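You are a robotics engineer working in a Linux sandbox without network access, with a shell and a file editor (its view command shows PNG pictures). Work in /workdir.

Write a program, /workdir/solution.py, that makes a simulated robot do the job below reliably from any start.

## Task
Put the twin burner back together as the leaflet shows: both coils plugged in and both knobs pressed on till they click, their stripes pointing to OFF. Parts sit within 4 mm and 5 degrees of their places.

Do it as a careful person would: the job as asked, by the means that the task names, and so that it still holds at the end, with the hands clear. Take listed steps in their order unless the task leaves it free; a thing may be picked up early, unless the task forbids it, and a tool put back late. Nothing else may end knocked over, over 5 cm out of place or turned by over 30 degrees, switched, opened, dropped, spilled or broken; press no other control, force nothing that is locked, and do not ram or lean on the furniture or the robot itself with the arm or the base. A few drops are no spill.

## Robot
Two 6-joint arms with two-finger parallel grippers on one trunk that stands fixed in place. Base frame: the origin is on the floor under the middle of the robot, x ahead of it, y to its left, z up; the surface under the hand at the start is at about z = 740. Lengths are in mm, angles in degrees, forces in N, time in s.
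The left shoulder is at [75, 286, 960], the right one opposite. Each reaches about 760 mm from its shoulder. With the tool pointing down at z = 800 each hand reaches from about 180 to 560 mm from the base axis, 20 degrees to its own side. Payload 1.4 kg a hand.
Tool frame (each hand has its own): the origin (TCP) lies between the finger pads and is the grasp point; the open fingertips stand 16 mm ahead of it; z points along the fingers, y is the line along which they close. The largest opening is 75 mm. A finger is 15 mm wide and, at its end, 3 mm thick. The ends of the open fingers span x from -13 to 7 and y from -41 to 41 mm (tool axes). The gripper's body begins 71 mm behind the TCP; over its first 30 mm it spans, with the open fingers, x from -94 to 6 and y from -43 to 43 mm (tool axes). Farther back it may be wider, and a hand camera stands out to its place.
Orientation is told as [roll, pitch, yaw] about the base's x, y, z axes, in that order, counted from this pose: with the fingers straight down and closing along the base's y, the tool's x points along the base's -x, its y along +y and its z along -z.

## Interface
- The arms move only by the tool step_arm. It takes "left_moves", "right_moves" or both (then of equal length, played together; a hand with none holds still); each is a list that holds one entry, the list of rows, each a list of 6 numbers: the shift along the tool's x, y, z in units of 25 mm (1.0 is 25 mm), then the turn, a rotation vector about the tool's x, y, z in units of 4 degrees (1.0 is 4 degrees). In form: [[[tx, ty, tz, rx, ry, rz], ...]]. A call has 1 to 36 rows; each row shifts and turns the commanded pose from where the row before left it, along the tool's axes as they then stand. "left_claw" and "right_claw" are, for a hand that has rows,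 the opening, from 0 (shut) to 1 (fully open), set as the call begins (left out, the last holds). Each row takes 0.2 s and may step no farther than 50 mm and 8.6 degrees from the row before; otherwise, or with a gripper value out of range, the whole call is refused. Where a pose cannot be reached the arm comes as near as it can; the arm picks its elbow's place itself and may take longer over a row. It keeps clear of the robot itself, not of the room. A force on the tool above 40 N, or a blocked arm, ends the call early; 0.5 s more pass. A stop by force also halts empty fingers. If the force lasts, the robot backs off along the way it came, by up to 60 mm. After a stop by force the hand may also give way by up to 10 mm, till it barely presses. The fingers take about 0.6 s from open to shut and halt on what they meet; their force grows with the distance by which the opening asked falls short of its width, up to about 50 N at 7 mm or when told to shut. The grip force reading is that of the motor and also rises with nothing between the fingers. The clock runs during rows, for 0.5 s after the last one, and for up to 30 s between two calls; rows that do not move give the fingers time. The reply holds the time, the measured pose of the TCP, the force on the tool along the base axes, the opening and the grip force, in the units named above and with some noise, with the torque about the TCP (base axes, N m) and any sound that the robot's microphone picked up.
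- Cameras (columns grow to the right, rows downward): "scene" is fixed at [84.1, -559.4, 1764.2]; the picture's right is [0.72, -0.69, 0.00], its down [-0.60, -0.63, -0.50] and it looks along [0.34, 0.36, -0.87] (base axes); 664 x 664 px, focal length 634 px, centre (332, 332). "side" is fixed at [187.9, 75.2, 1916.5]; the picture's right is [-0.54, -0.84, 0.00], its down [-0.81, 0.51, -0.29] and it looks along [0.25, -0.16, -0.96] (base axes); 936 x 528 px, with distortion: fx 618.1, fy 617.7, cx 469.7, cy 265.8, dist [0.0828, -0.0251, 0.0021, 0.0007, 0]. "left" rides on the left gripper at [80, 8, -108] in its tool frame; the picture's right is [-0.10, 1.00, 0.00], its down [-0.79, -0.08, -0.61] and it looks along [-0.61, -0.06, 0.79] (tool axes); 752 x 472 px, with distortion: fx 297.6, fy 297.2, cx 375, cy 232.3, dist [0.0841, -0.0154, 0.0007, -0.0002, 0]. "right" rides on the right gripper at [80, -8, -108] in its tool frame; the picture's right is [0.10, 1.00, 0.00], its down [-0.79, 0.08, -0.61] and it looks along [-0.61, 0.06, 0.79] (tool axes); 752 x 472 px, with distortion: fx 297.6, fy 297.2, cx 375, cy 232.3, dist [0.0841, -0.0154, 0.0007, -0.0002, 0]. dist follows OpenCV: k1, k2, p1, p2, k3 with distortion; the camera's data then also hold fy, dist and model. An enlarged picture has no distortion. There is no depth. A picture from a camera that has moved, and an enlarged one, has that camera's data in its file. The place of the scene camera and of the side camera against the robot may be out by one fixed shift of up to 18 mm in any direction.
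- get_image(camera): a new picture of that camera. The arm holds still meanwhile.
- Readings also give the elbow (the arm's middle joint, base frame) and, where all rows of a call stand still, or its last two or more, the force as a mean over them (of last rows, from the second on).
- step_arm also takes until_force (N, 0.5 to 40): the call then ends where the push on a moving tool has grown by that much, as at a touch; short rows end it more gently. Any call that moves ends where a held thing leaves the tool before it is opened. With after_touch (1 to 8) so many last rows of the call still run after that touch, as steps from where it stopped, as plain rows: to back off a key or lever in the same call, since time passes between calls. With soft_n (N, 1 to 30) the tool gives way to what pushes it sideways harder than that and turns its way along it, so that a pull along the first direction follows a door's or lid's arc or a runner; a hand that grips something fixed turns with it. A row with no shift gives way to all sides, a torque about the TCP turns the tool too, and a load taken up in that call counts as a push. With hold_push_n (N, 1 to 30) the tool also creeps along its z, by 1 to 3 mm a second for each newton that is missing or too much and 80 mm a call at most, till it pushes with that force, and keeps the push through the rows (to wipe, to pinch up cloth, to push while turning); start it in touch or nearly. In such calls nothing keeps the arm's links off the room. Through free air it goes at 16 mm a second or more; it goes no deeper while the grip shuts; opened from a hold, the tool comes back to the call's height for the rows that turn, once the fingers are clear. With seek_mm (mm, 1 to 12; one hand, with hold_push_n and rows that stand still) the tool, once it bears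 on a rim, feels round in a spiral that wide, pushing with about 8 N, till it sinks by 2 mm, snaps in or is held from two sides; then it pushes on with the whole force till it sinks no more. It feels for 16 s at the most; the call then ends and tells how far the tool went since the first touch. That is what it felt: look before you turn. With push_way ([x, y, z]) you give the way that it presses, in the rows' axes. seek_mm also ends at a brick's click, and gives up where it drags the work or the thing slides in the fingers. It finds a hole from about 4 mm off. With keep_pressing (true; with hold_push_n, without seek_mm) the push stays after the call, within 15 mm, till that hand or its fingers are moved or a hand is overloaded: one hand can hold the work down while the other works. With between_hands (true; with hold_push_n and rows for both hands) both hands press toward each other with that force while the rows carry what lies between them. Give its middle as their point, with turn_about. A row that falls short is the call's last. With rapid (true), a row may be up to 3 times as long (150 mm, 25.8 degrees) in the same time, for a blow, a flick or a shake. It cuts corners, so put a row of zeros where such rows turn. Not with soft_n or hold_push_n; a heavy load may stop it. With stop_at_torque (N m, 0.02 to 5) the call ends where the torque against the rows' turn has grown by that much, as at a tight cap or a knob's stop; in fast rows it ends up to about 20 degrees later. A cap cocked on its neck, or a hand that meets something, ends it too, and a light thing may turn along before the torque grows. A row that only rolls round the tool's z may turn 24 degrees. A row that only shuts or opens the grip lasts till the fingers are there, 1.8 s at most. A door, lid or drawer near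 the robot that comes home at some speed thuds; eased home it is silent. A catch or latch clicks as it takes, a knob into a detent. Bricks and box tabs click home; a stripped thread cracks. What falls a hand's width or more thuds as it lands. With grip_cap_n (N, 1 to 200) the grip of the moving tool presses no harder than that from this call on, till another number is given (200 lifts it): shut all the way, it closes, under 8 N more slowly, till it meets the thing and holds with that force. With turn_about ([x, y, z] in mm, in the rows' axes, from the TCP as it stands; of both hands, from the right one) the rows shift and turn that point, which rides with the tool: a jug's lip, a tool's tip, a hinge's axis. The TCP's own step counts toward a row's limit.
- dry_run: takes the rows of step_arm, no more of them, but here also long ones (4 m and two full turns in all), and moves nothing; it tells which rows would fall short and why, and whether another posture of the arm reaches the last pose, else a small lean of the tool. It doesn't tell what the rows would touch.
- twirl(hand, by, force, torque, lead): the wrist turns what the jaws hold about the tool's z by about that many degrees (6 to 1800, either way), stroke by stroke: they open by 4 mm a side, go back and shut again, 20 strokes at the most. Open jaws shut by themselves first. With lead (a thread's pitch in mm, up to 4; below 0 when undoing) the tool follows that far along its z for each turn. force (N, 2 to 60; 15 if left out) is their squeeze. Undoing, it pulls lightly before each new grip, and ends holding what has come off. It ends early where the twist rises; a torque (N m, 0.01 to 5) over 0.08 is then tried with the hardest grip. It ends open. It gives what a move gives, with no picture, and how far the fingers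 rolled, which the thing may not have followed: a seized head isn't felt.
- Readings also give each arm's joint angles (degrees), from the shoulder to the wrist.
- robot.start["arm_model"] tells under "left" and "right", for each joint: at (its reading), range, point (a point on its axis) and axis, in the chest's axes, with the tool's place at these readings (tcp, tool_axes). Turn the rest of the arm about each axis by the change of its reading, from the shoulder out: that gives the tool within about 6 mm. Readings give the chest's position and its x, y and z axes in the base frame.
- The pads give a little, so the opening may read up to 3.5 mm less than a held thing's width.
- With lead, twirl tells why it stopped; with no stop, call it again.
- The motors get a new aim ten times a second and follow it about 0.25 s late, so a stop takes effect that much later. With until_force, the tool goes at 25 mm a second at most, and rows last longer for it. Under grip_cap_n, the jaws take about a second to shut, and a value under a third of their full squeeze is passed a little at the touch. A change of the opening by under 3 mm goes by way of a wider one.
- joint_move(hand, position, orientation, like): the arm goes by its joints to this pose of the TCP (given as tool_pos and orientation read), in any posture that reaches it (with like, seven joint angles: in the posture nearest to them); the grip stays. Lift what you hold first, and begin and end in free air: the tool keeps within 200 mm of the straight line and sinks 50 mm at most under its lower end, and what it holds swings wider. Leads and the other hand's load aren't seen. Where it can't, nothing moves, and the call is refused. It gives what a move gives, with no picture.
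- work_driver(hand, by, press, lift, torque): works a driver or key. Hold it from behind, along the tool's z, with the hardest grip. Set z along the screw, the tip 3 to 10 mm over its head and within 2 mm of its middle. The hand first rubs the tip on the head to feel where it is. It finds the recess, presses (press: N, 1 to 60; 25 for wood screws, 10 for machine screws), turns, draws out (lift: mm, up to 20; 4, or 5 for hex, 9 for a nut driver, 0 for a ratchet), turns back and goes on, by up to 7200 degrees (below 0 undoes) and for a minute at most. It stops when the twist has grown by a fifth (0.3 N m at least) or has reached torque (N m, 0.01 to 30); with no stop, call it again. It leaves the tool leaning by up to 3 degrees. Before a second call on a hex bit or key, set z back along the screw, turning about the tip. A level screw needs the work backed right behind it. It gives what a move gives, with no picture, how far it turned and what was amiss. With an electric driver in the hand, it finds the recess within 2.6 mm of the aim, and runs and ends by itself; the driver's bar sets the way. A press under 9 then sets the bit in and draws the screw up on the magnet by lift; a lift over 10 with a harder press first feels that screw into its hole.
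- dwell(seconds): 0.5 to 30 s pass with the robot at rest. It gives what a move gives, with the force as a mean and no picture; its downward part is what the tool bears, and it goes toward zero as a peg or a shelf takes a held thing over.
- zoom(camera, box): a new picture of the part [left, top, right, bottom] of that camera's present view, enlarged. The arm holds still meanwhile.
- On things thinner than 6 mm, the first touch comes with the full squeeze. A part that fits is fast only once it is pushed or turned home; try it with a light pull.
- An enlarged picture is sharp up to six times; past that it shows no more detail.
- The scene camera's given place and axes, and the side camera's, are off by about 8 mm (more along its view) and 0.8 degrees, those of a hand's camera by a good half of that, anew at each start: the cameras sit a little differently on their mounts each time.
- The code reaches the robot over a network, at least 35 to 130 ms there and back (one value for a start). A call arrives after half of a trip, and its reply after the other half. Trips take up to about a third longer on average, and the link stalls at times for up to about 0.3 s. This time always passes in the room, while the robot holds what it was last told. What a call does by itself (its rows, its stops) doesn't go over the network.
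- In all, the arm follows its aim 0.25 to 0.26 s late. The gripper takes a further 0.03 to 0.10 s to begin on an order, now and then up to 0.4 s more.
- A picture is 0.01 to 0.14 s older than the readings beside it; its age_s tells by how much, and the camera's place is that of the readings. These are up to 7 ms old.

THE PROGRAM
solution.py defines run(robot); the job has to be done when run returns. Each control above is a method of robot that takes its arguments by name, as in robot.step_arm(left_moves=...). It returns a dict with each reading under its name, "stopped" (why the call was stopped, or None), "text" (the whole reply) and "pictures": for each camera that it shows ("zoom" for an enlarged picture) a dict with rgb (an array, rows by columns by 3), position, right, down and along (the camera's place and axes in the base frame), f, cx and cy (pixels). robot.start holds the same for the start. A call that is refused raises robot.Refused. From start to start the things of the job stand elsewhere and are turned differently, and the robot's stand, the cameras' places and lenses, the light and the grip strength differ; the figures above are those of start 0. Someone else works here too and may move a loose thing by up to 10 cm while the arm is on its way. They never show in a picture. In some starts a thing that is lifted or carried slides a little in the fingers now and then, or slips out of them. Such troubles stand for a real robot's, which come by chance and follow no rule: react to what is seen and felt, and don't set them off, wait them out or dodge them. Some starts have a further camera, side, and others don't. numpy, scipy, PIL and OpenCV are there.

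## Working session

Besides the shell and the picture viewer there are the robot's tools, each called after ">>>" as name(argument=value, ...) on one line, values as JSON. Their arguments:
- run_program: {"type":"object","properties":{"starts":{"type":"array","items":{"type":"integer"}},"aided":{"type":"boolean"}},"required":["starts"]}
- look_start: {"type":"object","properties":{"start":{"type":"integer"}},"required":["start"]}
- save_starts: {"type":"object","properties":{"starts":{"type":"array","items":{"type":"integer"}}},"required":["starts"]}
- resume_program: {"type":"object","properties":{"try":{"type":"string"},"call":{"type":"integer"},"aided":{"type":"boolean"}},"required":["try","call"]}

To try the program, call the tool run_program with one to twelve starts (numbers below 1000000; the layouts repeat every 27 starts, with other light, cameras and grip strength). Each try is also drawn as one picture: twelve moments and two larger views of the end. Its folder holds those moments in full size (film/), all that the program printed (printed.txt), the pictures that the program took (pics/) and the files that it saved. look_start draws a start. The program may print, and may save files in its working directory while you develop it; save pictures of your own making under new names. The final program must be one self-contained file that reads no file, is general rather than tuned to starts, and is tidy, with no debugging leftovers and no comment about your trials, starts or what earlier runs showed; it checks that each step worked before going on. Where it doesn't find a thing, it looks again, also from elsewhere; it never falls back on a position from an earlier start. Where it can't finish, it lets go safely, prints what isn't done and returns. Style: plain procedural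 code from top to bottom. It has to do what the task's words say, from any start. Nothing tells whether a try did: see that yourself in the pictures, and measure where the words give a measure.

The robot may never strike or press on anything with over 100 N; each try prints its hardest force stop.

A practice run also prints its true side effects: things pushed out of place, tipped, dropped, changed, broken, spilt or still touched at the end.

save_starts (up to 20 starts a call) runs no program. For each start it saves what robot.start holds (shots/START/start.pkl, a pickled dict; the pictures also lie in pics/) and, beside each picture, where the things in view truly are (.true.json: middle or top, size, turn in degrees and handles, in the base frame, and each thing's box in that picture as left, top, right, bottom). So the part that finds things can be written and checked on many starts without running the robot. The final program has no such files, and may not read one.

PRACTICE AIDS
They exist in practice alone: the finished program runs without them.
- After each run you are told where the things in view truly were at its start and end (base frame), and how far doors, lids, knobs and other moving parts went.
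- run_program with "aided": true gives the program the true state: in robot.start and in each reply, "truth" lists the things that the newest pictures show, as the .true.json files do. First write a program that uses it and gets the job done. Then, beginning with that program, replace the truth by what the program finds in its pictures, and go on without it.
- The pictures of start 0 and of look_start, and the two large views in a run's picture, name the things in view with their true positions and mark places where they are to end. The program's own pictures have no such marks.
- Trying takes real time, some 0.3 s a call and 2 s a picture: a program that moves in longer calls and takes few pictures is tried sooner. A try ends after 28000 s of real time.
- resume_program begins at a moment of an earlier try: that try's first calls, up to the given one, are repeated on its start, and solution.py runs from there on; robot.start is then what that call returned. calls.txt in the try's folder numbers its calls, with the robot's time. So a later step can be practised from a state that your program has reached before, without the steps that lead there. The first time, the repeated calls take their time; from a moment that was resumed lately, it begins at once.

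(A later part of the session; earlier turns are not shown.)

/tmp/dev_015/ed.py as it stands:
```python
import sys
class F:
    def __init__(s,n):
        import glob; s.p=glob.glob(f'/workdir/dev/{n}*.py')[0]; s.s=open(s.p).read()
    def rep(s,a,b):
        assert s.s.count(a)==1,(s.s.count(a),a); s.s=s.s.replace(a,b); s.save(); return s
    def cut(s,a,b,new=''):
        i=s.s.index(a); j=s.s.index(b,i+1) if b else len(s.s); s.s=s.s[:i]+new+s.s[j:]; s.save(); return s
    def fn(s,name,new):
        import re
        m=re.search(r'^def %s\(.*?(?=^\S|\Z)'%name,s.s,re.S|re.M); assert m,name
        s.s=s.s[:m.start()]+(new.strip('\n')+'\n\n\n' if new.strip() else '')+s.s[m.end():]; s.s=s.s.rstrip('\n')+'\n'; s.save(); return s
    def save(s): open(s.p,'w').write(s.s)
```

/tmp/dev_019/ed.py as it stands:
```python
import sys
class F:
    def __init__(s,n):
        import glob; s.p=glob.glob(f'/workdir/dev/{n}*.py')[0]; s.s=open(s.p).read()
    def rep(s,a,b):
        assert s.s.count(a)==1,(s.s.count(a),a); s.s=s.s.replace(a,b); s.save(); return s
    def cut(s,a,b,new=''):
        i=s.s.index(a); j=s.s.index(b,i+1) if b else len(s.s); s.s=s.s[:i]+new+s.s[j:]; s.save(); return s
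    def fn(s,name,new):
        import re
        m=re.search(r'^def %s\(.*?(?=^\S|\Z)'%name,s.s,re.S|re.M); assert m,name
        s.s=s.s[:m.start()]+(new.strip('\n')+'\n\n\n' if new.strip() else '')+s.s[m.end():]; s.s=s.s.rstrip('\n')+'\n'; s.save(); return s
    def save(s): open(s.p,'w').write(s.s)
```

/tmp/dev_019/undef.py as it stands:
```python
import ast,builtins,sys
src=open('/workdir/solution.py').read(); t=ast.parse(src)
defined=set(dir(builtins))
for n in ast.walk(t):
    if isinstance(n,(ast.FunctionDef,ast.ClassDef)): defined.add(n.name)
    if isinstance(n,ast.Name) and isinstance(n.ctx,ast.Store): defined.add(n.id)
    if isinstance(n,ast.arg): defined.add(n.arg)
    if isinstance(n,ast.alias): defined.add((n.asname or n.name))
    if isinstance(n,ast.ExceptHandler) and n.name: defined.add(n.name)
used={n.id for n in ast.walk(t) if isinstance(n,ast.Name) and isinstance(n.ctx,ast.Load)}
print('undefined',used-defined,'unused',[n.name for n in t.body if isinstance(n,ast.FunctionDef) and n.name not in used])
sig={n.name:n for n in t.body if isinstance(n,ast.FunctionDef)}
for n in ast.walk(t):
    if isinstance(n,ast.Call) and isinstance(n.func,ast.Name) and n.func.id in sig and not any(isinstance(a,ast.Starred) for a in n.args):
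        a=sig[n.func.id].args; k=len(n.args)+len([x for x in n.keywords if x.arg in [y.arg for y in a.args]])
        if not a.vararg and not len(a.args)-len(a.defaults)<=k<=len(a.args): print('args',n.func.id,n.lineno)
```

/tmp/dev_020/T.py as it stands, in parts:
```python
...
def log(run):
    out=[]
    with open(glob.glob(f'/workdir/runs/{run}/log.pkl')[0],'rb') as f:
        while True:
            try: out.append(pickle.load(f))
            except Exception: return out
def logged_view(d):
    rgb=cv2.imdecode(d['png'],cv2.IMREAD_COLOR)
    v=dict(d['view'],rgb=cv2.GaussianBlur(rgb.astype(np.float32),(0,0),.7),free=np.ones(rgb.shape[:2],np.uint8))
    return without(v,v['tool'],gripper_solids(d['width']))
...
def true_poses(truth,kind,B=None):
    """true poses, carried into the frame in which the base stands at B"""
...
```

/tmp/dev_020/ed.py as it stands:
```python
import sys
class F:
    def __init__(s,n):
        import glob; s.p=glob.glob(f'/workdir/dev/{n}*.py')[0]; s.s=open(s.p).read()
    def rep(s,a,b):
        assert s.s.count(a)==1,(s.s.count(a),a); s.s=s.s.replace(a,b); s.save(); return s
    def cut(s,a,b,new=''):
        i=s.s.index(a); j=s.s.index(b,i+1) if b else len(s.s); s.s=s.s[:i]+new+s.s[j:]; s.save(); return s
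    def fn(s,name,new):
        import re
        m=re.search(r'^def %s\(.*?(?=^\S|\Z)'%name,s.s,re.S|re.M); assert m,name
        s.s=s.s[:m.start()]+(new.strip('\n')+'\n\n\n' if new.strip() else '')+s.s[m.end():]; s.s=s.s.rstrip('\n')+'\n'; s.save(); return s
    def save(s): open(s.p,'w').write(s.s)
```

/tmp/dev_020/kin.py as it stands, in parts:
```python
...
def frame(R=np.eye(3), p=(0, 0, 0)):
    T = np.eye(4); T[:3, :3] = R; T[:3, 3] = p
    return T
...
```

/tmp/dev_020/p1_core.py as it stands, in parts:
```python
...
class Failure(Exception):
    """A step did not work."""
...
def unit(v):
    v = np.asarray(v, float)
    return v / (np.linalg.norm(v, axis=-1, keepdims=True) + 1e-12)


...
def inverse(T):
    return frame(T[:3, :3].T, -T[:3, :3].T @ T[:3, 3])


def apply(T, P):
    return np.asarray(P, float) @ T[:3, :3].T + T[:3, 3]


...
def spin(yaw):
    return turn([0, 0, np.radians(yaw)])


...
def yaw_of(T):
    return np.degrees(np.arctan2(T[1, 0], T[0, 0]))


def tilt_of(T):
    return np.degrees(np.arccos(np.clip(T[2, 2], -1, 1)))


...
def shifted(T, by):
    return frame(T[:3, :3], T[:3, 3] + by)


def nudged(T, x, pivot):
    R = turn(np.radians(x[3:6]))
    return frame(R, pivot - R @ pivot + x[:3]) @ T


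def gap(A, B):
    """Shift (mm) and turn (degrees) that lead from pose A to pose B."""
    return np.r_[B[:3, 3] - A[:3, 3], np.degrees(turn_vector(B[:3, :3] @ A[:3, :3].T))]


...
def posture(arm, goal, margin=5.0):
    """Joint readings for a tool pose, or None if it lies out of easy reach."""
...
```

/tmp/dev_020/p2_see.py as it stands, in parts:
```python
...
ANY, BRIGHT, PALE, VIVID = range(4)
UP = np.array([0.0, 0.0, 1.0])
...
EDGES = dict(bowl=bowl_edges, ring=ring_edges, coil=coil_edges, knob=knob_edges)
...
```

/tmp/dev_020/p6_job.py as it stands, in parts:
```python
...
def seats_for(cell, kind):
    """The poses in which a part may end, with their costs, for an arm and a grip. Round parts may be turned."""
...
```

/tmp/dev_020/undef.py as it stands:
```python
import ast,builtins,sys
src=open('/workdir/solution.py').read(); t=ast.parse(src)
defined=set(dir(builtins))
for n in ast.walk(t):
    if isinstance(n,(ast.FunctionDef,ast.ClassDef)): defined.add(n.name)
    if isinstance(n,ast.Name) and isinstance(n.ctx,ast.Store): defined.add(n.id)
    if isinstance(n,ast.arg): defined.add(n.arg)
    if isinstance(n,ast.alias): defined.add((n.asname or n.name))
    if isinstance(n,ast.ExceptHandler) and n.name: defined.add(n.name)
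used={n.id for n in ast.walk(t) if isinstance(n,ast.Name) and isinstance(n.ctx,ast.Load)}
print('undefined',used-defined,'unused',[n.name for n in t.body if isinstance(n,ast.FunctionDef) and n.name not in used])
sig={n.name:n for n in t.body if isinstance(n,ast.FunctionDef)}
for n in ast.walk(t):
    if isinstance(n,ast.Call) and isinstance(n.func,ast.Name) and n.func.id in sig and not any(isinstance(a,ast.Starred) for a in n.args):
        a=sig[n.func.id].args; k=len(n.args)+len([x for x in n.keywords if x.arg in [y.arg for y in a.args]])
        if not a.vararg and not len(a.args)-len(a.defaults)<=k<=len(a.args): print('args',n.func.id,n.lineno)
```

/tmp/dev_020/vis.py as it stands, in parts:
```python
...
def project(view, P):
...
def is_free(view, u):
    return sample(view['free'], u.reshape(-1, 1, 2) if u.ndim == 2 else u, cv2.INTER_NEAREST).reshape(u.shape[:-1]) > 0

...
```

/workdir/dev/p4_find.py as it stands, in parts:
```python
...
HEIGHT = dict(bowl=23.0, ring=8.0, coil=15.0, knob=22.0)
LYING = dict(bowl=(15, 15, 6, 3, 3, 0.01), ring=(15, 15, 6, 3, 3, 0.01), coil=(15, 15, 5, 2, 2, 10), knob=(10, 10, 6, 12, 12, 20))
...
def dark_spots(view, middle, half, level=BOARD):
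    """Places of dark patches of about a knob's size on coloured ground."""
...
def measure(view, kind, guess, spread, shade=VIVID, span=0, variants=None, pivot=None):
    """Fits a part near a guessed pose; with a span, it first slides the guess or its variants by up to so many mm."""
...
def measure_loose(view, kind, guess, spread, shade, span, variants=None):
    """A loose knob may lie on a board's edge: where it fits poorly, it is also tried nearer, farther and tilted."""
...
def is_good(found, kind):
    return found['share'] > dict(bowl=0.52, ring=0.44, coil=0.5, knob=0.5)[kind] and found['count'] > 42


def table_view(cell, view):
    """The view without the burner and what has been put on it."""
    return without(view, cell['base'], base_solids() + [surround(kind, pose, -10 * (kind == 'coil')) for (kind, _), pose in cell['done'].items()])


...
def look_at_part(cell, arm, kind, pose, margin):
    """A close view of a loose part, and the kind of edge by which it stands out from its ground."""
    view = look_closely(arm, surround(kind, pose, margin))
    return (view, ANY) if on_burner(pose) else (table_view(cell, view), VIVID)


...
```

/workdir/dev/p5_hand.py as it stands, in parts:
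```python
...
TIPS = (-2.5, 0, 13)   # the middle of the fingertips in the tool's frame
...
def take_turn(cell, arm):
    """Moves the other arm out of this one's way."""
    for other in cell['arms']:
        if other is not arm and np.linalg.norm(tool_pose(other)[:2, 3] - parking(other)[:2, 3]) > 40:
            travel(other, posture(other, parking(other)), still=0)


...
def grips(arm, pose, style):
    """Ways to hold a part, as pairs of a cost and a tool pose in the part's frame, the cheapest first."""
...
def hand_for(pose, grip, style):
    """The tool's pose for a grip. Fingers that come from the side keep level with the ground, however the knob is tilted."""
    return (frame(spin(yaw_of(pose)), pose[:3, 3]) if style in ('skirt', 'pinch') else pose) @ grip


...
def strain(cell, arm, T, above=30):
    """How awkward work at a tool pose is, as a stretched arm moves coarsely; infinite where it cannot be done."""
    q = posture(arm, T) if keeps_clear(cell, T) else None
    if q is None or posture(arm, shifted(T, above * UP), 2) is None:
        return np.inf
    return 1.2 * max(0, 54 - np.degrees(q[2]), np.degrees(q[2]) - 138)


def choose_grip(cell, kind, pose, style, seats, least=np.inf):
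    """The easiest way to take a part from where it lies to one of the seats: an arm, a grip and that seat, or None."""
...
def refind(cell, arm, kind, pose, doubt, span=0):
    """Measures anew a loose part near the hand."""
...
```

```bash
cd /workdir/dev; ./py tl.py 020_start13 262 302 F 2>&1 | cut -c1-210 | head -150; cat tl.py sv.py T.py
```

```text
262     {} w 25.0 F [-11.72, -2.59, 4.98]  ['heard: snap']
262 MSG pushed coil [-0.6 -0.8  0.5 -0.2  0.5  0.1] True 7
263     {} w 25.0 F [-1.79, 0.34, 0.99]  []
264     {'right_claw': 0.5466666666666666} w 41.3 F [-0.1, 0.75, -0.92]  []
265     {} w 41.3 F [-1.3, 0.5, -5.3]  []
265 387 play glide r [ 355.  -139.7  856.7] err [-3.4 -2.2 -4.8 -0.6  1.1 -0.1]
266     {'right_claw': 0.0} w 0.0 F [-0.2, 1.35, -4.18]  []
266 390 play swing r [ 329.4 -148.9  993.8] err [-0.9  0.8 -0.9 -0.1  0.2  0. ]
267   view 93 r f298
267     fit track_base 0.75 147 [362.5 -37.3 798.7] yaw 0.7 tilt 0.0 d [-4.2 -1.1  0.2  0.   0.1  0.3]
268   view 94 r f637
268     fit find_laid 0.81 307 [ 362.9 -138.1  808.1] yaw 0.7 tilt 0.3 d [ 0.1  1.   0.5  0.3  0.  -0.1]
268 MSG inspect coil -1 0.8 [-0.9 -0.   0.5  0.3  0.  -0.1]
268 STATE n6 [362.51 -37.26 798.69] 0.7462247789736831
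269     {} w 0.0 F [8.7, -2.7, 2.4]  []
269 393 play swing r [ 288.2 -399.4  959.6] err [-1.8  0.6 -0.4 -0.1  0.3 -0.3]
270     {'left_claw': 0.0} w 0.0 F [-13.18, 8.2, -4.87]  []
270 398 play swing l [491.5  43.9 939.4] err [-2.4 -2.5 -3.1  0.2  0.8 -0.2]
271   view 95 l f298
272   view 96 l f1521
272     fit measure 0.89 74 [523.9 -32.8 749.6] yaw 63.2 tilt 0.7 d [ 1.2 -1.4 -2.8  0.7  0.2  3.2]
272     fit measure 0.88 73 [523.9 -32.8 749.6] yaw 63.3 tilt 0.7 d [  0.6  -1.4  -3.6   0.7   0.3 -11.7]
272     fit measure 0.64 53 [523.9 -32.9 749.6] yaw -116.9 tilt 0.5 d [ 0.9 -1.9 -2.8  0.5  0.3  3.1]
273     {} w 0.0 F [7.2, 3.1, 1.5]  []
273 405 play swing l [290.1 403.2 957.7] err [ 0.1  3.2 -2.3 -0.   0.5  0.2]
274     {'right_claw': 0.0} w 0.0 F [-10.71, 2.3, -2.47]  []
274 407 play swing r [ 375.1 -385.2  916.1] err [-1.5  1.8 -2.  -0.1  0.2  0.1]
275   view 97 r f298
275 MSG spot skirt 0 [ 363.3 -389.5  748. ] [ 363.3 -389.5  748. ]
276     {'right_claw': 0.6933333333333334} w 51.7 F [-14.9, -8.4, -1.0]  []
276 411 play swing r [516.1 -32.  849.7] err [-2.6  2.2 -3.8  0.2  0.3  0.2]
277     {'right_claw': 0.6933333333333334} w 51.7 F [0.84, 1.53, 3.41]  []
277 412 play glide r [519.1 -33.5 809.5] err [ 0.4  0.8 -2.5  0.  -0.1 -0. ]
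278   view 98 r f956
278     fit measure 0.79 45 [523.6 -38.7 750.4] yaw 60.4 tilt 4.2 d [-2.  -0.6  1.  -2.6  3.5 -2.9]
279     {} w 51.7 F [-2.83, -1.22, 3.38]  []
279 414 play glide r [517.7 -41.8 780.5] err [-0.6 -2.  -1.4 -0.2  0.5 -0.2]
280   view 99 r f1490
280     fit measure 0.92 45 [523.8 -37.9 750.4] yaw 60.7 tilt 3.5 d [ 0.2  0.8 -0.   1.1 -0.3  0.3]
281     {} w 51.7 F [-1.05, -0.4, 3.66]  []
281 416 play settle r [518.6 -39.8 776. ] err [ 0.  -0.6 -0.9 -0.2 -0.1 -0.1]
282     {} w 51.6 F [1.18, 0.65, 4.09]  []
282 418 play glide r [520.1 -37.1 767.8] err [ 1.5  2.   2.4  0.3 -0.5  0.2]
283   view 100 r f1480
283     fit measure 0.44 16 [524.  -38.  750.6] yaw 60.6 tilt 3.1 d [ 0.2 -0.1  0.1 -0.5 -0.6 -0.1]
283     fit measure 0.93 27 [529.2 -32.6 746.2] yaw 60.4 tilt 3.2 d [-0.2  0.1 -0.1 -0.   0.2 -0.2]
283     fit measure 0.86 25 [522.5 -34.5 750.1] yaw 60.6 tilt 4.4 d [-0.3  0.3 -0.2  0.5  0.9 -0.1]
283 MSG FAIL knob the knob is not where it was seen
284     {} w 0.0 F [6.39, 2.32, 0.9]  []
285     {} w 51.6 F [1.67, 0.77, 5.4]  []
286     {'right_claw': 0.8746666666666666} w 65.6 F [-0.36, -0.18, 4.02]  []
287     {} w 65.6 F [-0.6, 0.0, -6.0]  []
287 424 play glide r [519.8 -36.8 800. ] err [-0.8 -0.8 -2.8 -0.1  0.1  0. ]
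288     {} w 65.6 F [-1.2, -0.2, -4.7]  []
288 425 play glide r [524.1 -34.9 857.4] err [ 4.4  1.9  3.9  0.6 -1.1  0.1]
289     {'right_claw': 0.0} w 0.0 F [14.48, 8.02, 0.35]  []
289 428 play swing r [485.8 -46.5 870.5] err [-3.3 -0.8 -5.7 -0.6  0.7  0.1]
290   view 101 r f1503
290     fit measure 0.68 52 [524.7 -34.8 749.4] yaw 63.2 tilt 1.2 d [-0.   0.1  0.4 -0.7  0.9  3.2]
290     fit measure 0.70 53 [524.7 -34.8 749.4] yaw 63.3 tilt 1.2 d [ -1.5   0.8  -0.5  -0.8   0.9 -11.7]
290     fit measure 0.51 39 [525.1 -34.6 748.9] yaw -116.5 tilt 0.9 d [ 0.7  0.7  0.4  0.1 -0.9  3.5]
291     {'right_claw': 0.0} w 0.0 F [9.82, -2.73, 0.23]  []
291 434 play swing r [ 375.7 -386.8  919.6] err [-0.8  0.2  1.4 -0.   0.3 -0.6]
292   view 102 r f298
292 MSG spot skirt 0 [ 363.3 -389.5  748. ] [ 363.3 -389.5  748. ]
293     {'right_claw': 0.6933333333333334} w 52.4 F [-15.7, -9.1, -1.3]  []
293 438 play swing r [518.4 -34.6 850.4] err [-1.   1.6 -3.1  0.2  0.2  0.2]
294     {'right_claw': 0.6933333333333334} w 52.4 F [-0.76, -0.07, 3.25]  []
294 440 play glide r [518.9 -38.4 807.9] err [-0.5 -2.2 -4.  -0.   0.2 -0.2]
295   view 103 r f981
295     fit measure 0.83 48 [524.1 -39.7 750.5] yaw 60.5 tilt 4.1 d [-2.1 -0.3  1.1 -1.   2.7 -2.8]
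296     {} w 52.4 F [0.67, 1.15, 3.75]  []
296 442 play glide r [522.  -39.1 783.4] err [ 3.2  1.8  1.4  0.2 -0.4  0.1]
297   view 104 r f1490
297     fit measure 0.84 42 [524.3 -39.5 750.6] yaw 60.6 tilt 3.6 d [ 0.2  0.2  0.   0.6 -0.3  0.1]
297     fit measure 0.94 47 [525.5 -39.2 750. ] yaw 61.3 tilt 2.2 d [ 1.3  0.6 -0.6  1.1 -1.6  0.8]
298     {} w 52.4 F [0.28, 0.83, 3.7]  []
298 444 play settle r [520.8 -42.1 774.3] err [ 0.6 -1.7 -2.7 -0.2 -0.1  0.1]
299     {} w 52.1 F [5.15, 2.92, 6.66]  []
299 445 play glide r [518.2 -39.5 767.7] err [-2.   0.8  2.8 -0.4  0.6  0.5]
300   view 105 r f1494
300     fit measure 0.44 18 [525.3 -39.2 749.9] yaw 61.3 tilt 1.9 d [-0.2 -0.  -0.1 -0.5 -0.5 -0. ]
300     fit measure 0.82 31 [530.5 -33.1 745.5] yaw 61.4 tilt 2.1 d [-0.2  0.5 -0.   0.2  0.3  0.1]
300     fit measure 0.92 33 [523.5 -35.2 749.5] yaw 61.9 tilt 3.9 d [-0.7  0.3 -0.2  1.2  1.8  0.5]
300 MSG FAIL knob the knob is not where it was seen
301     {} w 0.0 F [4.42, 1.27, 0.18]  []
302     {} w 52.1 F [5.84, 2.6, 7.53]  []
from T import *
run=sys.argv[1]; a=int(sys.argv[2]) if len(sys.argv)>2 else 0; b=int(sys.argv[3]) if len(sys.argv)>3 else 9999
for tag,d in log(run):
    if not a<=d['call']<=b: continue
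    if tag=='play':
        print(d['call'],'%.0f'%d['t'],'play',d['by'],d['hand'][0],d['tool'][:3,3].round(1),'err',gap(d['goal'],d['tool']).round(1))
    elif tag=='call' and d['name']!='get_image' and d['name']!='zoom':
        r=d['reply']; h='left' if 'left_moves' in d['kw'] else 'right'
        ex={k:v for k,v in d['kw'].items() if 'moves' not in k}
        import re
        s=re.findall(r'(?im)^.*(?:heard).*$',r['text'])
        if ex or r['stopped'] or s or 'F' in sys.argv: print(d['call'],'   ',ex,'w',r.get(h+'_width'),'F',r.get(h+'_mean force',r.get(h+'_ft_force')),(r['stopped'] or '')[:70],s)
    elif tag=='view': print(d['call'],'  view',d['view']['id'],d['hand'][0],'f%.0f'%d['view']['f'][0])
    elif tag=='fit' and d['by'] not in ('<listcomp>','discover_base','measure_mount'):
        r=d['result']; print(d['call'],'    fit',d['by'],'%.2f %d'%(r['share'],r['count']),r['pose'][:3,3].round(1),'yaw %.1f tilt %.1f'%(yaw_of(r['pose']),tilt_of(r['pose'])),'d',gap(d['guess'],r['pose']).round(1))
    elif tag=='state': print(d['call'],'STATE',d['name'],d['cell']['base'][:3,3],yaw_of(d['cell']['base']))
    elif tag=='msg': print(d['call'],'MSG',d['text'])
from T import *
# sv.py run id,id,... [cols] [scale]
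run=sys.argv[1]; ids=[int(x) for x in sys.argv[2].split(',')]; cols=int(sys.argv[3]) if len(sys.argv)>3 else 2; sc=float(sys.argv[4]) if len(sys.argv)>4 else 0.85
L=log(run); ims=[]
for i in ids:
    d=[d for t,d in L if t=='view' and d['view']['id']==i][0]
    rgb=cv2.imdecode(d['png'],cv2.IMREAD_COLOR); im=(255*(rgb[...,::-1]/255)**.7).astype(np.uint8); s=sc*752/im.shape[1]
    im=cv2.resize(im,None,fx=s,fy=s,interpolation=cv2.INTER_AREA if s<1 else cv2.INTER_CUBIC)
    if 'raw' not in sys.argv:
      for t,f in L:
        if t=='fit':
            for j,u,h in f['U']:
                if j==i:
                    for p,k in zip(u,h): cv2.circle(im,tuple(int(x) for x in np.clip((p+.5)*s-.5,-5e3,5e3)*16),20,[(0,0,255),(0,255,0),(255,128,0)][k],-1,cv2.LINE_AA,4)
    cv2.putText(im,'%d c%d'%(i,d['call']),(4,16),0,.55,(0,255,255),2); ims.append(im)
h=max(i.shape[0] for i in ims); w=max(i.shape[1] for i in ims); M=np.zeros((h*((len(ims)+cols-1)//cols),w*cols,3),np.uint8)
for k,im in enumerate(ims): M[k//cols*h:k//cols*h+im.shape[0],k%cols*w:k%cols*w+im.shape[1]]=im
cv2.imwrite('/tmp/v.png',M)
import sys, glob, pickle, json, time
sys.path.insert(0,'/workdir/dev')
for _f in sorted(glob.glob('/workdir/dev/p[0-9]_*.py')): exec(compile(open(_f).read(),_f,'exec'))
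from logw import load_log
from mont import mont
np.set_printoptions(precision=2,suppress=True,linewidth=200)
def things(r, name):
    return sorted([t for t in r['truth'] if t['name'] == name], key=lambda t: -t['centre'][1])
def raw_view(p):
    return dict(make_lens(p), pose=camera_pose(p), rgb=cv2.GaussianBlur(p['rgb'].astype(np.float32),(0,0),.7), free=np.ones(p['rgb'].shape[:2],np.uint8))
def draw(view, items=(), scale=1, gamma=.6, crop=None):
    im=(255*(np.clip(view['rgb'][...,::-1],0,255)/255)**gamma).astype(np.uint8)
    im=cv2.resize(im,None,fx=scale,fy=scale,interpolation=cv2.INTER_CUBIC); U=[]
    for model,T in items:
        E=model(apply(inverse(T),view['pose'][:3,3])); u,n=edge_pixels(view,T,E); ok=is_free(view,u)
        o,s=edge_candidates(view,u,n,E[:,9],3); U.append(u[ok])
        for p,k,r in zip(u,ok,np.abs(o).min(1)):
            cv2.circle(im,tuple(int(x) for x in np.clip((p+.5)*scale-.5,-5e3,5e3)*16),18,((0,255,0) if r<1 else (0,0,255)) if k else (255,128,0),-1,cv2.LINE_AA,4)
    if crop and U and len(np.vstack(U)):
        U=np.vstack(U)*scale; c=(U.min(0)+U.max(0))/2; h=max(np.ptp(U,axis=0)/[1.4,1])*.5*crop+8
        M=np.array([[150/h,0,210-c[0]*150/h],[0,150/h,150-c[1]*150/h]]); im=cv2.warpAffine(im,M,(420,300),flags=cv2.INTER_AREA)
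    return im
def bundle(G,keys,model,D,reaches=(6,4,4,3,3,3),sig=2.):
    """D: list of dict(views,guess,spread,pose)"""
    G0=dict(G)
    for reach in reaches:
        A=np.eye(len(keys))/sig**2; b=-np.array([G[k]-G0[k] for k in keys])/sig**2
        for d in D:
            r=fit(model,d['views'],d['guess'],d['spread'],(reach,reach),start=d['pose']); d['pose']=T=r['pose']; d['share']=r['share']
            Jp=[];Jg=[];R=[];W=[]
            for v in d['views']:
                eye=apply(inverse(T),v['pose'][:3,3]); E=model(eye); u,n=edge_pixels(v,T,E)
                o,s=edge_candidates(v,u,n,E[:,9],reach); w=np.minimum(s/8,1)/(1+(o/max(.7,reach*.3))**2)**2; k=w.argmax(1); ar=np.arange(len(k))
                Jp.append(np.stack([np.sum(n*(project(v,apply(nudged(T,e,T[:3,3]),E[:,:3]))-u),1)/.01 for e in .01*np.eye(6)],1)); c=[]
                for kk in keys:
                    G[kk]+=.002; E2=model(eye); G[kk]-=.002
                    j=np.sum(n*(project(v,apply(T,E2[:,:3]))-u),1)/.002 if len(E2)==len(E) else np.zeros(len(E))
                    c.append(np.where(np.abs(j)<30,j,0))
                Jg.append(np.stack(c,1)); R.append(np.where(s[ar,k]>0,o[ar,k],0)); W.append(w[ar,k]*is_free(v,u)*.5)
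            Jp=np.vstack(Jp);Jg=np.vstack(Jg);R=np.concatenate(R);W=np.concatenate(W); pr=np.diag(1/np.array(d['spread'],float)**2)
            App=Jp.T@(Jp*W[:,None])+pr; Apg=Jp.T@(Jg*W[:,None]); bp=Jp.T@(W*R)-pr@gap(d['guess'],T); K=np.linalg.solve(App,Apg).T
            A+=Jg.T@(Jg*W[:,None])-K@Apg; b+=Jg.T@(W*R)-K@bp
        for k,e in zip(keys,np.linalg.solve(A,b)): G[k]+=e
    print('shares',np.array([d['share'] for d in D]))
    print(', '.join('%s=%.2f(%.2f)'%(k,G[k],s) for k,s in zip(keys,np.sqrt(np.diag(np.linalg.inv(A))))))
def log(run):
    out=[]
    with open(glob.glob(f'/workdir/runs/{run}/log.pkl')[0],'rb') as f:
        while True:
            try: out.append(pickle.load(f))
            except Exception: return out
def logged_view(d):
    rgb=cv2.imdecode(d['png'],cv2.IMREAD_COLOR)
    v=dict(d['view'],rgb=cv2.GaussianBlur(rgb.astype(np.float32),(0,0),.7),free=np.ones(rgb.shape[:2],np.uint8))
    return without(v,v['tool'],gripper_solids(d['width']))
def scatter(pts,xr,yr,title='',size=300,grid=.5):
    im=np.full((size,size,3),255,np.uint8); X=lambda x:int((x-xr[0])/(xr[1]-xr[0])*size); Y=lambda y:int(size-(y-yr[0])/(yr[1]-yr[0])*size)
    for g in np.arange(-40,40)*grid:
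        c=(0,0,0) if abs(g)<1e-9 else (215,215,215); cv2.line(im,(X(g),0),(X(g),size),c); cv2.line(im,(0,Y(g)),(size,Y(g)),c)
    for x,y,c in pts: cv2.circle(im,(X(x),Y(y)),2,dict(r=(0,0,255),b=(255,0,0),g=(0,160,0))[c],-1)
    cv2.putText(im,title,(3,14),0,.45,(0,0,0)); cv2.rectangle(im,(0,0),(size-1,size-1),(0,0,0)); return im
NAME=dict(coil='heating coil',knob='heat knob',ring='trim ring',bowl='drip bowl')
def true_poses(truth,kind,B=None):
    """true poses, carried into the frame in which the base stands at B"""
    G=np.eye(4)
    if B is not None:
        t=[t for t in truth if t['name']=='twin burner base'][0]; G=B@inverse(frame(spin(t['yaw']+90),[t['centre'][0],t['centre'][1],DECK])@frame(p=[1,0,0]))
    out=[]
    for t in truth:
        if t['name']==NAME[kind]:
            R=spin(t['yaw']+90*(kind in('coil','knob'))); out.append(G@frame(R,np.array(t['centre'])-R@[16*(kind=='coil'),0,dict(coil=7.5,knob=11,ring=4,bowl=11.5)[kind]]))
    return out
```

```bash
cd /workdir/dev; ./py sv.py 020_start13 98,99,100,105 2 0.8; cp /tmp/v.png /tmp/v1.png; ./py sv.py 020_start55 44,45,46,47,48,49 2 0.8
```

```text
(no output)
```

View /tmp/v1.png

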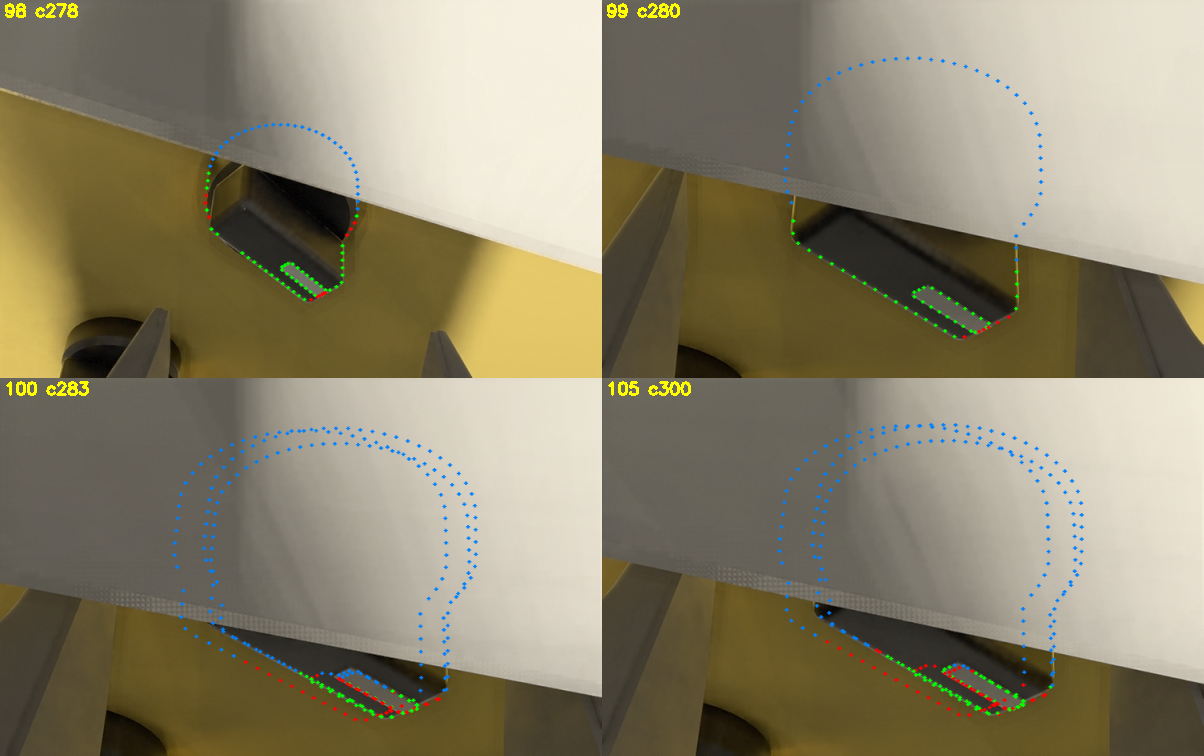

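View /tmp/v.png

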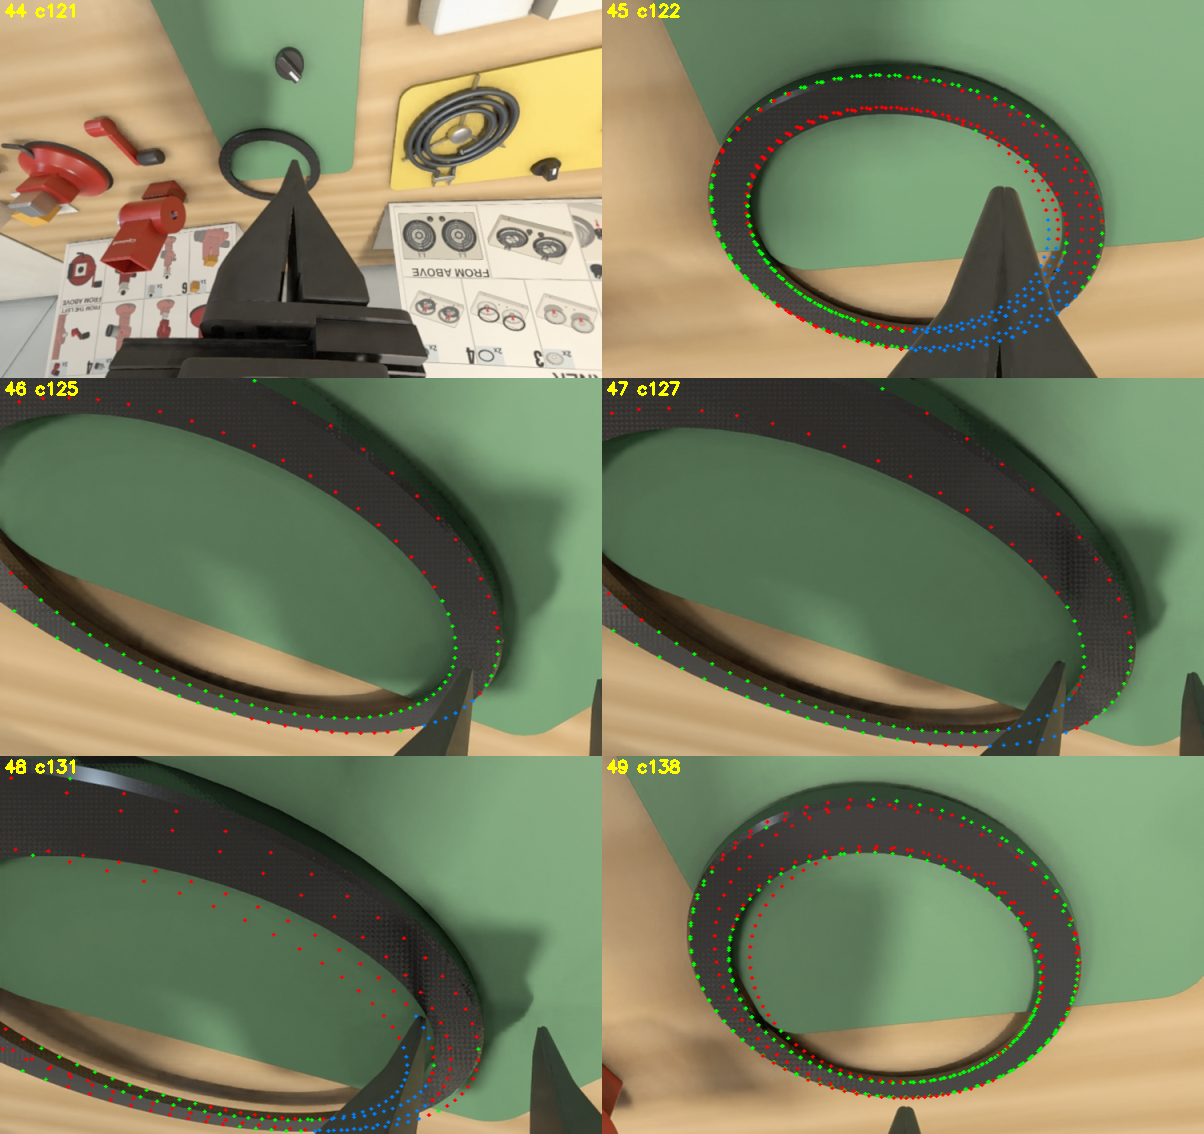

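```bash
cd /workdir/dev; cat > /tmp/g55.py <<'E'
import sys; sys.path.insert(0,'/workdir/dev')
from T import *
L=log('020_start55')
cell=[d for t,d in L if t=='state' and d['name']=='n3'][0]['cell']
a=cell['arms']; a[0]['other'],a[1]['other']=a[1],a[0]
fits=[d for t,d in L if t=='fit' and d['by']=='measure' and d['call'] in (122,138,140,143,161)]
views={d['view']['id']:d for t,d in L if t=='view'}
for i in (44,50,52):
    v=table_view(cell,logged_view(views[i])); print(i,np.array(dark_spots(v,(470,0),(340,700))))
cell['clutter']=dark_spots(table_view(cell,logged_view(views[44])),(470,0),(340,700))
for d in fits:
    r=d['result']
    if r['share']<0.5: continue
    pose=r['pose']
    c=choose_grip(cell,'ring',pose,'ring',seats_for(cell,'ring'))
    print(d['call'],r['share'],pose[:3,3],pose[:3,2],c and (pose@c[1])[:3,3])
    arm=a[1]; n=0
    for cost,grip in grips(arm,pose,'ring'):
        T=pose@grip; s=strain(cell,arm,T)
        if s<np.inf:
            n+=1; print('   ',round(cost),round(s),T[:3,3],min(np.linalg.norm(T[:2,3]-sp[:2]) for sp in cell['clutter']).round(),[round(min(strain(cell,arm,seat@grip,45),999)) for m,seat in seats_for(cell,'ring')(arm,grip)])
        if n>4: break
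E
./py /tmp/g55.py
```

```text
44 [[ 715.81  -86.06  748.  ]
 [ 562.48 -684.9   748.  ]
 [ 481.6  -437.62  748.  ]
 [ 664.26 -692.18  748.  ]]
50 [[ 569.47 -683.47  748.  ]
 [ 652.46 -691.69  748.  ]]
52 [[ 718.19  -84.44  748.  ]
 [ 574.31 -683.42  748.  ]
 [ 482.56 -437.86  748.  ]]
122 0.504424778761062 [ 638.44 -506.94  750.72] [ 0.04 -0.02  1.  ] [ 593.38 -445.45  771.09]
    27 25 [ 568.58 -537.93  770.37] 133.0 [0, 0, 5, 0, 7, 0]
    28 22 [ 593.38 -445.45  771.09] 112.0 [0, 2, 0, 7, 0, 5]
    28 23 [ 563.07 -518.61  770.98] 115.0 [0, 0, 5, 0, 7, 0]
122 0.5221238938053098 [ 638.31 -506.79  750.92] [ 0.04 -0.02  1.  ] [ 593.27 -445.28  771.29]
    27 25 [ 568.47 -537.77  770.67] 133.0 [0, 0, 5, 0, 7, 0]
    28 22 [ 593.27 -445.28  771.29] 112.0 [0, 2, 0, 7, 0, 5]
    28 23 [ 562.96 -518.45  771.27] 115.0 [0, 0, 5, 0, 7, 0]
138 0.8611111111111112 [ 637.28 -515.02  748.12] [ 0.09 -0.03  1.  ] None
138 0.6041666666666666 [ 636.32 -514.32  748.17] [ 0.07 -0.02  1.  ] None
140 0.5694444444444444 [ 635.89 -515.    748.33] [ 0.06 -0.04  1.  ] None
140 0.5833333333333334 [ 635.93 -515.04  748.29] [ 0.06 -0.04  1.  ] None
140 0.5833333333333334 [ 635.89 -514.45  748.43] [ 0.07 -0.03  1.  ] None
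161 0.5348837209302325 [ 660.79 -516.76  733.47] [ 0.04 -0.02  1.  ] None
```

```bash
cd /workdir/dev; ./py - <<'E'
from ed import F
f=F('p4')
f.fn('measure_loose','''def measure_loose(view, kind, guess, spread, shade, span, variants=None):
    """A loose part may lie on a board's edge: where it fits poorly, it is also tried nearer, farther and tilted."""
    found, tilt = measure(view, kind, guess, spread, shade, span, variants), 12 if kind == 'knob' else 4
    for _ in range(2):
        before = found
        for depth, roll, pitch in ((8, 0, 0), (-8, 0, 0), (0, tilt, 0), (0, -tilt, 0), (0, 0, tilt), (0, 0, -tilt)):
            if kind in ('ring', 'knob') and 0.33 < found['share'] < 0.68:
                middle = apply(found['pose'], UP * HEIGHT[kind] / 2)
                start = nudged(found['pose'], np.r_[depth * unit(middle - view['pose'][:3, 3]), roll, pitch, 0], middle)
                other = measure(view, kind, start, spread, shade, 4 if kind == 'knob' else 8)
                found = other if other['share'] > found['share'] + 0.04 else found
        if found is before:
            break
    return found
''')
E
cat > /tmp/ringshake.py <<'E'
import sys; sys.path.insert(0,'/workdir/dev')
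from T import *
import os
for run in sys.argv[1:]:
    L=log(run); views={d['view']['id']:d for t,d in L if t=='view'}
    st={d['name']:d for t,d in L if t=='state'}
    a,b=st['n2']['call'],st['n4']['call'] if 'n4' in st else 9999
    best={}
    for t,d in L:
        if t=='fit' and d['by']=='measure' and a<d['call']<=b and d['U'] and d['result']['pose'][2,3]<760 and d['spread'][0]>2.9 and d['spread'][2]!=d['spread'][0]:
            i=d['U'][0][0]
            if i not in best or d['result']['share']>best[i]['result']['share']: best[i]=d
    for i,d in best.items():
        r=d['result']
        if not 0.33<r['share']<0.68: print(run,i,'%.2f'%r['share']); continue
        v=table_view(st['n2']['cell'],logged_view(views[i])); t0=time.time()
        f=measure_loose(v,'ring',r['pose'],d['spread'],VIVID,0)
        tr=min(true_poses(views[i]['truth'],'ring') or [np.eye(4)],key=lambda T:np.linalg.norm(T[:3,3]-r['pose'][:3,3]))
        print(run,i,'sp%.0f %.2f>%.2f'%(d['spread'][0],r['share'],f['share']),'tilt %.1f>%.1f'%(tilt_of(r['pose']),tilt_of(f['pose'])),gap(r['pose'],f['pose'])[:3].round(0),'true',gap(f['pose'],tr)[:3].round(0),'%.1fs'%(time.time()-t0),flush=True)
E
(timeout 500 ./py /tmp/ringshake.py 020_start55 020_start28 020_start15 > /tmp/o1.txt &  timeout 500 ./py /tmp/ringshake.py 020_start10 020_start13 020_start6 020_start17 020_start18 020_start37 > /tmp/o2.txt; wait); cat /tmp/o1.txt /tmp/o2.txt | awk '{ if (NF==3) printf "%s:%s ", $2,$3; else print "\n"$0 }' | grep -v '^$'
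```

```text
34:0.75 35:0.87 36:0.89 37:0.89 
020_start55 45 sp15 0.52>0.82 tilt 2.7>3.9 [ 1. -0. -0.] true [12.  3. -4.] 0.5s
020_start55 46 sp15 0.60>0.83 tilt 4.1>3.9 [ 3.  1. -1.] true [ 9.  7. -2.] 0.0s
020_start55 47 sp4 0.59>0.86 tilt 4.3>3.9 [ 3.  2. -1.] true [ 8.  7. -0.] 0.4s
020_start55 48 sp6 0.35>0.51 tilt 3.8>1.6 [-3.  6. -1.] true [ 8. 11. -0.] 5.6s
49:0.86 
020_start55 51 sp15 0.58>0.87 tilt 4.2>5.3 [ 1. -0. -0.] true [12.  9. -1.] 0.5s
020_start55 53 sp15 0.50>0.80 tilt 3.3>4.7 [-0.  1.  2.] true [11.  3. -5.] 0.5s
020_start55 60 sp15 0.53>0.64 tilt 2.5>4.0 [-2. -0.  2.] true [-10.  11.  12.] 4.0s
020_start55 63 sp15 0.60>0.83 tilt 4.0>4.9 [ 2. -0. -1.] true [11.  3. -4.] 0.3s
020_start55 69 sp15 0.40>0.39 tilt 1.4>1.4 [0. 0. 0.] true [ 25. -34.  -3.] 1.9s
020_start55 71 sp15 0.47>0.59 tilt 2.3>2.8 [ 0. -0.  1.] true [-14.  13.  12.] 2.0s
020_start55 74 sp15 0.52>0.81 tilt 3.7>4.9 [ 1. -0. -0.] true [12.  5. -4.] 0.3s
020_start55 79 sp15 0.53>0.71 tilt 2.5>3.6 [ 3. -3. -3.] true [-7. 16. 11.] 0.3s
020_start55 81 sp15 0.44>0.43 tilt 0.9>0.9 [ 0. -0. -0.] true [ 17. -16.   4.] 2.1s
020_start55 83 sp15 0.46>0.55 tilt 2.1>2.8 [ 1. -0.  1.] true [-14.  13.  12.] 2.2s
020_start55 86 sp15 0.58>0.83 tilt 3.8>4.9 [ 1. -0. -0.] true [12.  5. -4.] 0.4s
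020_start55 92 sp15 0.44>0.40 tilt 1.7>1.7 [-0.  0.  0.] true [ 26. -34.  -5.] 2.2s
93:0.06 94:0.10 
020_start55 96 sp15 0.60>0.86 tilt 4.0>5.0 [ 1. -1. -0.] true [11.  7. -3.] 0.4s
020_start55 98 sp15 0.48>0.78 tilt 3.4>4.7 [1. 0. 1.] true [13.  9. -5.] 0.3s
020_start55 104 sp15 0.44>0.64 tilt 1.8>4.8 [  8. -15.  -3.] true [ 16. -19.   0.] 5.6s
105:0.06 106:0.11 
020_start55 108 sp15 0.62>0.84 tilt 4.1>5.0 [ 1. -0. -0.] true [11.  7. -3.] 0.4s
020_start55 110 sp15 0.50>0.81 tilt 3.2>4.6 [-1.  1.  2.] true [12.  6. -5.] 0.6s
020_start55 115 sp15 0.61>0.77 tilt 3.6>4.0 [ 3. -4. -3.] true [ 0. 11.  4.] 0.5s
020_start55 118 sp15 0.49>0.67 tilt 2.6>4.3 [-10.   4.   8.] true [0. 6. 4.] 3.8s
38:0.77 
020_start28 39 sp15 0.65>0.87 tilt 0.6>0.5 [ 1. -1. -0.] true [ 1.  4. -1.] 0.3s
40:0.87 41:0.86 49:0.71 
020_start28 50 sp15 0.66>0.69 tilt 3.1>2.9 [ 0.  0. -0.] true [ 9.  7. -2.] 0.0s
020_start28 51 sp4 0.63>0.62 tilt 3.4>3.4 [-0. -0.  0.] true [10.  8. -2.] 2.2s
020_start28 52 sp3 0.63>0.64 tilt 4.0>4.1 [-0. -0.  0.] true [ 8.  7. -2.] 2.1s
020_start15 34 sp15 0.63>0.75 tilt 2.6>3.8 [ 1.  1. -1.] true [ 5.  3. -3.] 0.3s
35:0.75 36:0.69 
020_start15 37 sp3 0.67>0.68 tilt 3.4>3.4 [-0.  0.  0.] true [5. 5. 1.] 0.0s
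45:0.83 46:0.88 47:0.91 48:0.84 34:0.76 35:0.90 36:0.92 37:0.90 
020_start10 45 sp15 0.57>0.67 tilt 3.5>4.6 [ 2. -0. -1.] true [-10.  -9.  -5.] 6.0s
46:0.77 47:0.74 48:0.77 
020_start13 38 sp15 0.64>0.74 tilt 2.8>3.8 [ 1.  1. -1.] true [ 2. -9. -5.] 0.4s
39:0.84 40:0.86 41:0.83 
020_start13 49 sp15 0.63>0.83 tilt 3.3>4.1 [ 2. -0. -1.] true [-7. -4. -7.] 0.4s
50:0.84 51:0.86 52:0.80 34:0.85 35:0.81 36:0.84 37:0.77 45:0.90 
020_start6 46 sp15 0.65>0.84 tilt 0.1>1.2 [ 1. -0. -1.] true [-15. -16.  -1.] 0.0s
47:0.91 48:0.86 34:0.83 35:0.93 36:0.93 37:0.89 45:0.87 46:0.69 47:0.89 48:0.88 38:0.80 
020_start18 39 sp15 0.66>0.70 tilt 0.5>0.2 [ 0. -0. -1.] true [  5. -12.   2.] 0.0s
40:0.84 41:0.80 49:0.95 50:0.93 51:0.97 52:0.88 34:0.84 35:0.94 36:0.92 37:0.89 
020_start37 48 sp15 0.61>0.77 tilt 4.0>4.5 [ 2. -1. -2.] true [-10.  -9.  -5.] 0.5s
49:0.85 50:0.88 51:0.83 
```

```bash
cd /workdir/dev; ./py - <<'E'
from ed import F
f=F('p4')
f.rep("ring=(15, 15, 6, 3, 3, 0.01), coil=(15, 15, 5, 2, 2, 10)","ring=(15, 15, 6, 4.5, 4.5, 0.01), coil=(15, 15, 5, 2, 2, 10)")
f.rep("    found, tilt = measure(view, kind, guess, spread, shade, span, variants), 12 if kind == 'knob' else 4","    found, tilt = measure(view, kind, guess, spread, shade, span, variants), LYING[kind][3]")
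f.rep("if kind in ('ring', 'knob') and 0.33 < found['share'] < 0.68:","if 0.33 < found['share'] < 0.68:")
f=F('p5')
f.fn('hand_for','''def hand_for(pose, grip, style):
    """The tool's pose for a grip. Where both fingertips go down to the ground, the hand does not follow the part's tilt."""
    T, level = pose @ grip, frame(spin(yaw_of(pose)), pose[:3, 3]) @ grip
    return shifted(level, apply(T, TIPS) - apply(level, TIPS)) if style in ('ring', 'skirt', 'pinch') else T
''')
f.rep("(90, -90), (0, 8, 16, 24)):","(90, -90), range(0, 41, 8)):")
f.fn('refind','''def refind(cell, arm, kind, pose, doubt, span=0):
    """Measures anew a loose part near the hand. The burner may hide most of it."""
    view, shade = look_at_part(cell, arm, kind, pose, 6 + span)
    spread = np.array(LYING[kind]) * doubt
    for found in (measure_loose(view, kind, pose, spread * more, shade, wider) for more, wider in ((1, span), (2, span + 10))):
        if is_good(found, kind) or (found['share'] > 0.75 and found['count'] > 15):
            return found['pose']
    raise Failure('the %s is not where it was seen' % kind)
''')
E
cat > /tmp/env.py <<'E'
import sys; sys.path.insert(0,'/workdir/dev')
from T import *
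L=log('020_start55')
cell=[d for t,d in L if t=='state' and d['name']=='n3'][0]['cell']
a=cell['arms']; a[0]['other'],a[1]['other']=a[1],a[0]; cell['clutter']=[]
for kind in ('ring','bowl'):
  if kind=='bowl': cell['done']={}
  for y in (-380,-510,-580):
    row=[]
    for x in range(600,761,20):
        pose=frame(p=[x,y,748]); c=choose_grip(cell,kind,pose,kind,seats_for(cell,kind))
        row.append('%d:%s'%(x,'-' if c is None else '%.0f/%.0f'%(np.degrees(np.arccos(-c[1][2,2])),np.degrees(posture(c[0],pose@c[1])[2]))))
    print(kind,y,' '.join(row),flush=True)
E
timeout 550 ./py /tmp/env.py
```

```text
ring -380 600:0/57 620:0/56 640:0/56 660:0/41 680:32/54 700:40/61 720:40/50 740:40/32 760:-
ring -510 600:0/55 620:0/47 640:32/60 660:32/51 680:40/53 700:40/44 720:- 740:- 760:-
ring -580 600:0/37 620:32/55 640:40/55 660:40/51 680:40/37 700:- 720:- 740:- 760:-
bowl -380 600:0/54 620:0/59 640:0/51 660:0/34 680:32/55 700:40/59 720:40/47 740:- 760:-
bowl -510 600:0/55 620:0/41 640:32/58 660:40/55 680:40/55 700:40/41 720:- 740:- 760:-
bowl -580 600:32/57 620:32/54 640:40/54 660:40/49 680:40/32 700:- 720:- 740:- 760:-
```

```bash
cd /workdir/dev; ./py - <<'E'
from ed import F
f=F('p5')
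f.fn('refind','''def refind(cell, arm, kind, pose, doubt, span=0):
    """Measures anew a loose part near the hand, as far as the burner does not hide it."""
    view, shade = look_at_part(cell, arm, kind, pose, 6 + span)
    E = EDGES[kind](apply(inverse(pose), view['pose'][:3, 3]), shade)
    if is_free(view, project(view, apply(pose, E[:, :3]))).sum() < 25:
        return pose
    for more, wider in ((1, span), (2, span + 10)):
        found = measure_loose(view, kind, pose, np.array(LYING[kind]) * doubt * more, shade, wider)
        if is_good(found, kind) or (found['share'] > 0.75 and found['count'] > 15):
            return found['pose']
    raise Failure('the %s is not where it was seen' % kind)
''')
f.rep('''            crowded = kind in''','''            cost += 15 * sum(np.abs(gap(T, missed)).max() < 20 for missed in cell['missed'])
            crowded = kind in''')
f.rep('''    cell['last seen'] = [(arm, pose[:3, 3])]
    take_turn(cell, arm)
''','''    cell['last seen'] = [(arm, pose[:3, 3])]
    cell['missed'].append(goal())
    take_turn(cell, arm)
''')
f.rep('''    arm.update(load=kind, held=held, origin=pose, first_hold=held)
''','''    cell['missed'].pop()
    arm.update(load=kind, held=held, origin=pose, first_hold=held)
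''')
f=F('p6')
f.rep("'clutter': [], 'vacant': [], 'last seen': [],","'clutter': [], 'vacant': [], 'last seen': [], 'missed': [],")
f.rep("            cell['last seen'] = []\n            return None","            cell['last seen'], cell['missed'] = [], []\n            return None")
E
cat res.py x0.py; cat mk.sh
```

```text
from T import *
import base64,subprocess
# res.py RUN state_name exp.py : builds solution.py with the state embedded; exp.py defines go(cell)
run,name,exp=sys.argv[1:4]
d=[d for t,d in log(run) if t=='state' and d['name']==name][-1]; print('state at call',d['call'])
src='''
import base64 as _b
def run(robot):
    robot = Wrapped(robot)
    cell = _pk.loads(_b.b64decode(%r))
    cell['robot'] = robot; a, b = cell['arms']; a['other'], b['other'] = b, a
    for arm in (a, b):
        arm['robot'] = robot; take_readings(arm, robot.start if 'left_tool_pos' in robot.start else arm['reply'])
    keep(cell, 'resumed')
    go(cell)
''' % base64.b64encode(pickle.dumps(dict(d['cell'],arms=[dict(a,reply={k:v for k,v in a['reply'].items() if k not in('pictures','truth')}) for a in d['cell']['arms']])))
open('/tmp/res_run.py','w').write(src); subprocess.run(['/workdir/dev/mk.sh','d0_log.py',exp,'/tmp/res_run.py'])
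def go(cell):
    for step, kind in ((lay, 'bowl'), (lay, 'ring'), (fix, 'coil'), (fix, 'knob')):
        while open_sides(cell, kind):
            if achieve(cell, step, kind):
                print('NOT DONE', kind); return
    achieve(cell, withdraw); print('DONE')
#!/bin/bash
cd /workdir/dev; cat p[0-9]_*.py "$@" > ../solution.py; ./py -m py_compile ../solution.py; rm -rf ../__pycache__
```

```bash
cd /workdir/dev; sed -i "s/^def go(cell):/def go(cell):\n    cell.setdefault('missed', [])/" x0.py; ./py res.py 020_start13 n6 x0.py; ./py undef.py
```

```text
state at call 268
undefined set() unused ['truth_of']
```

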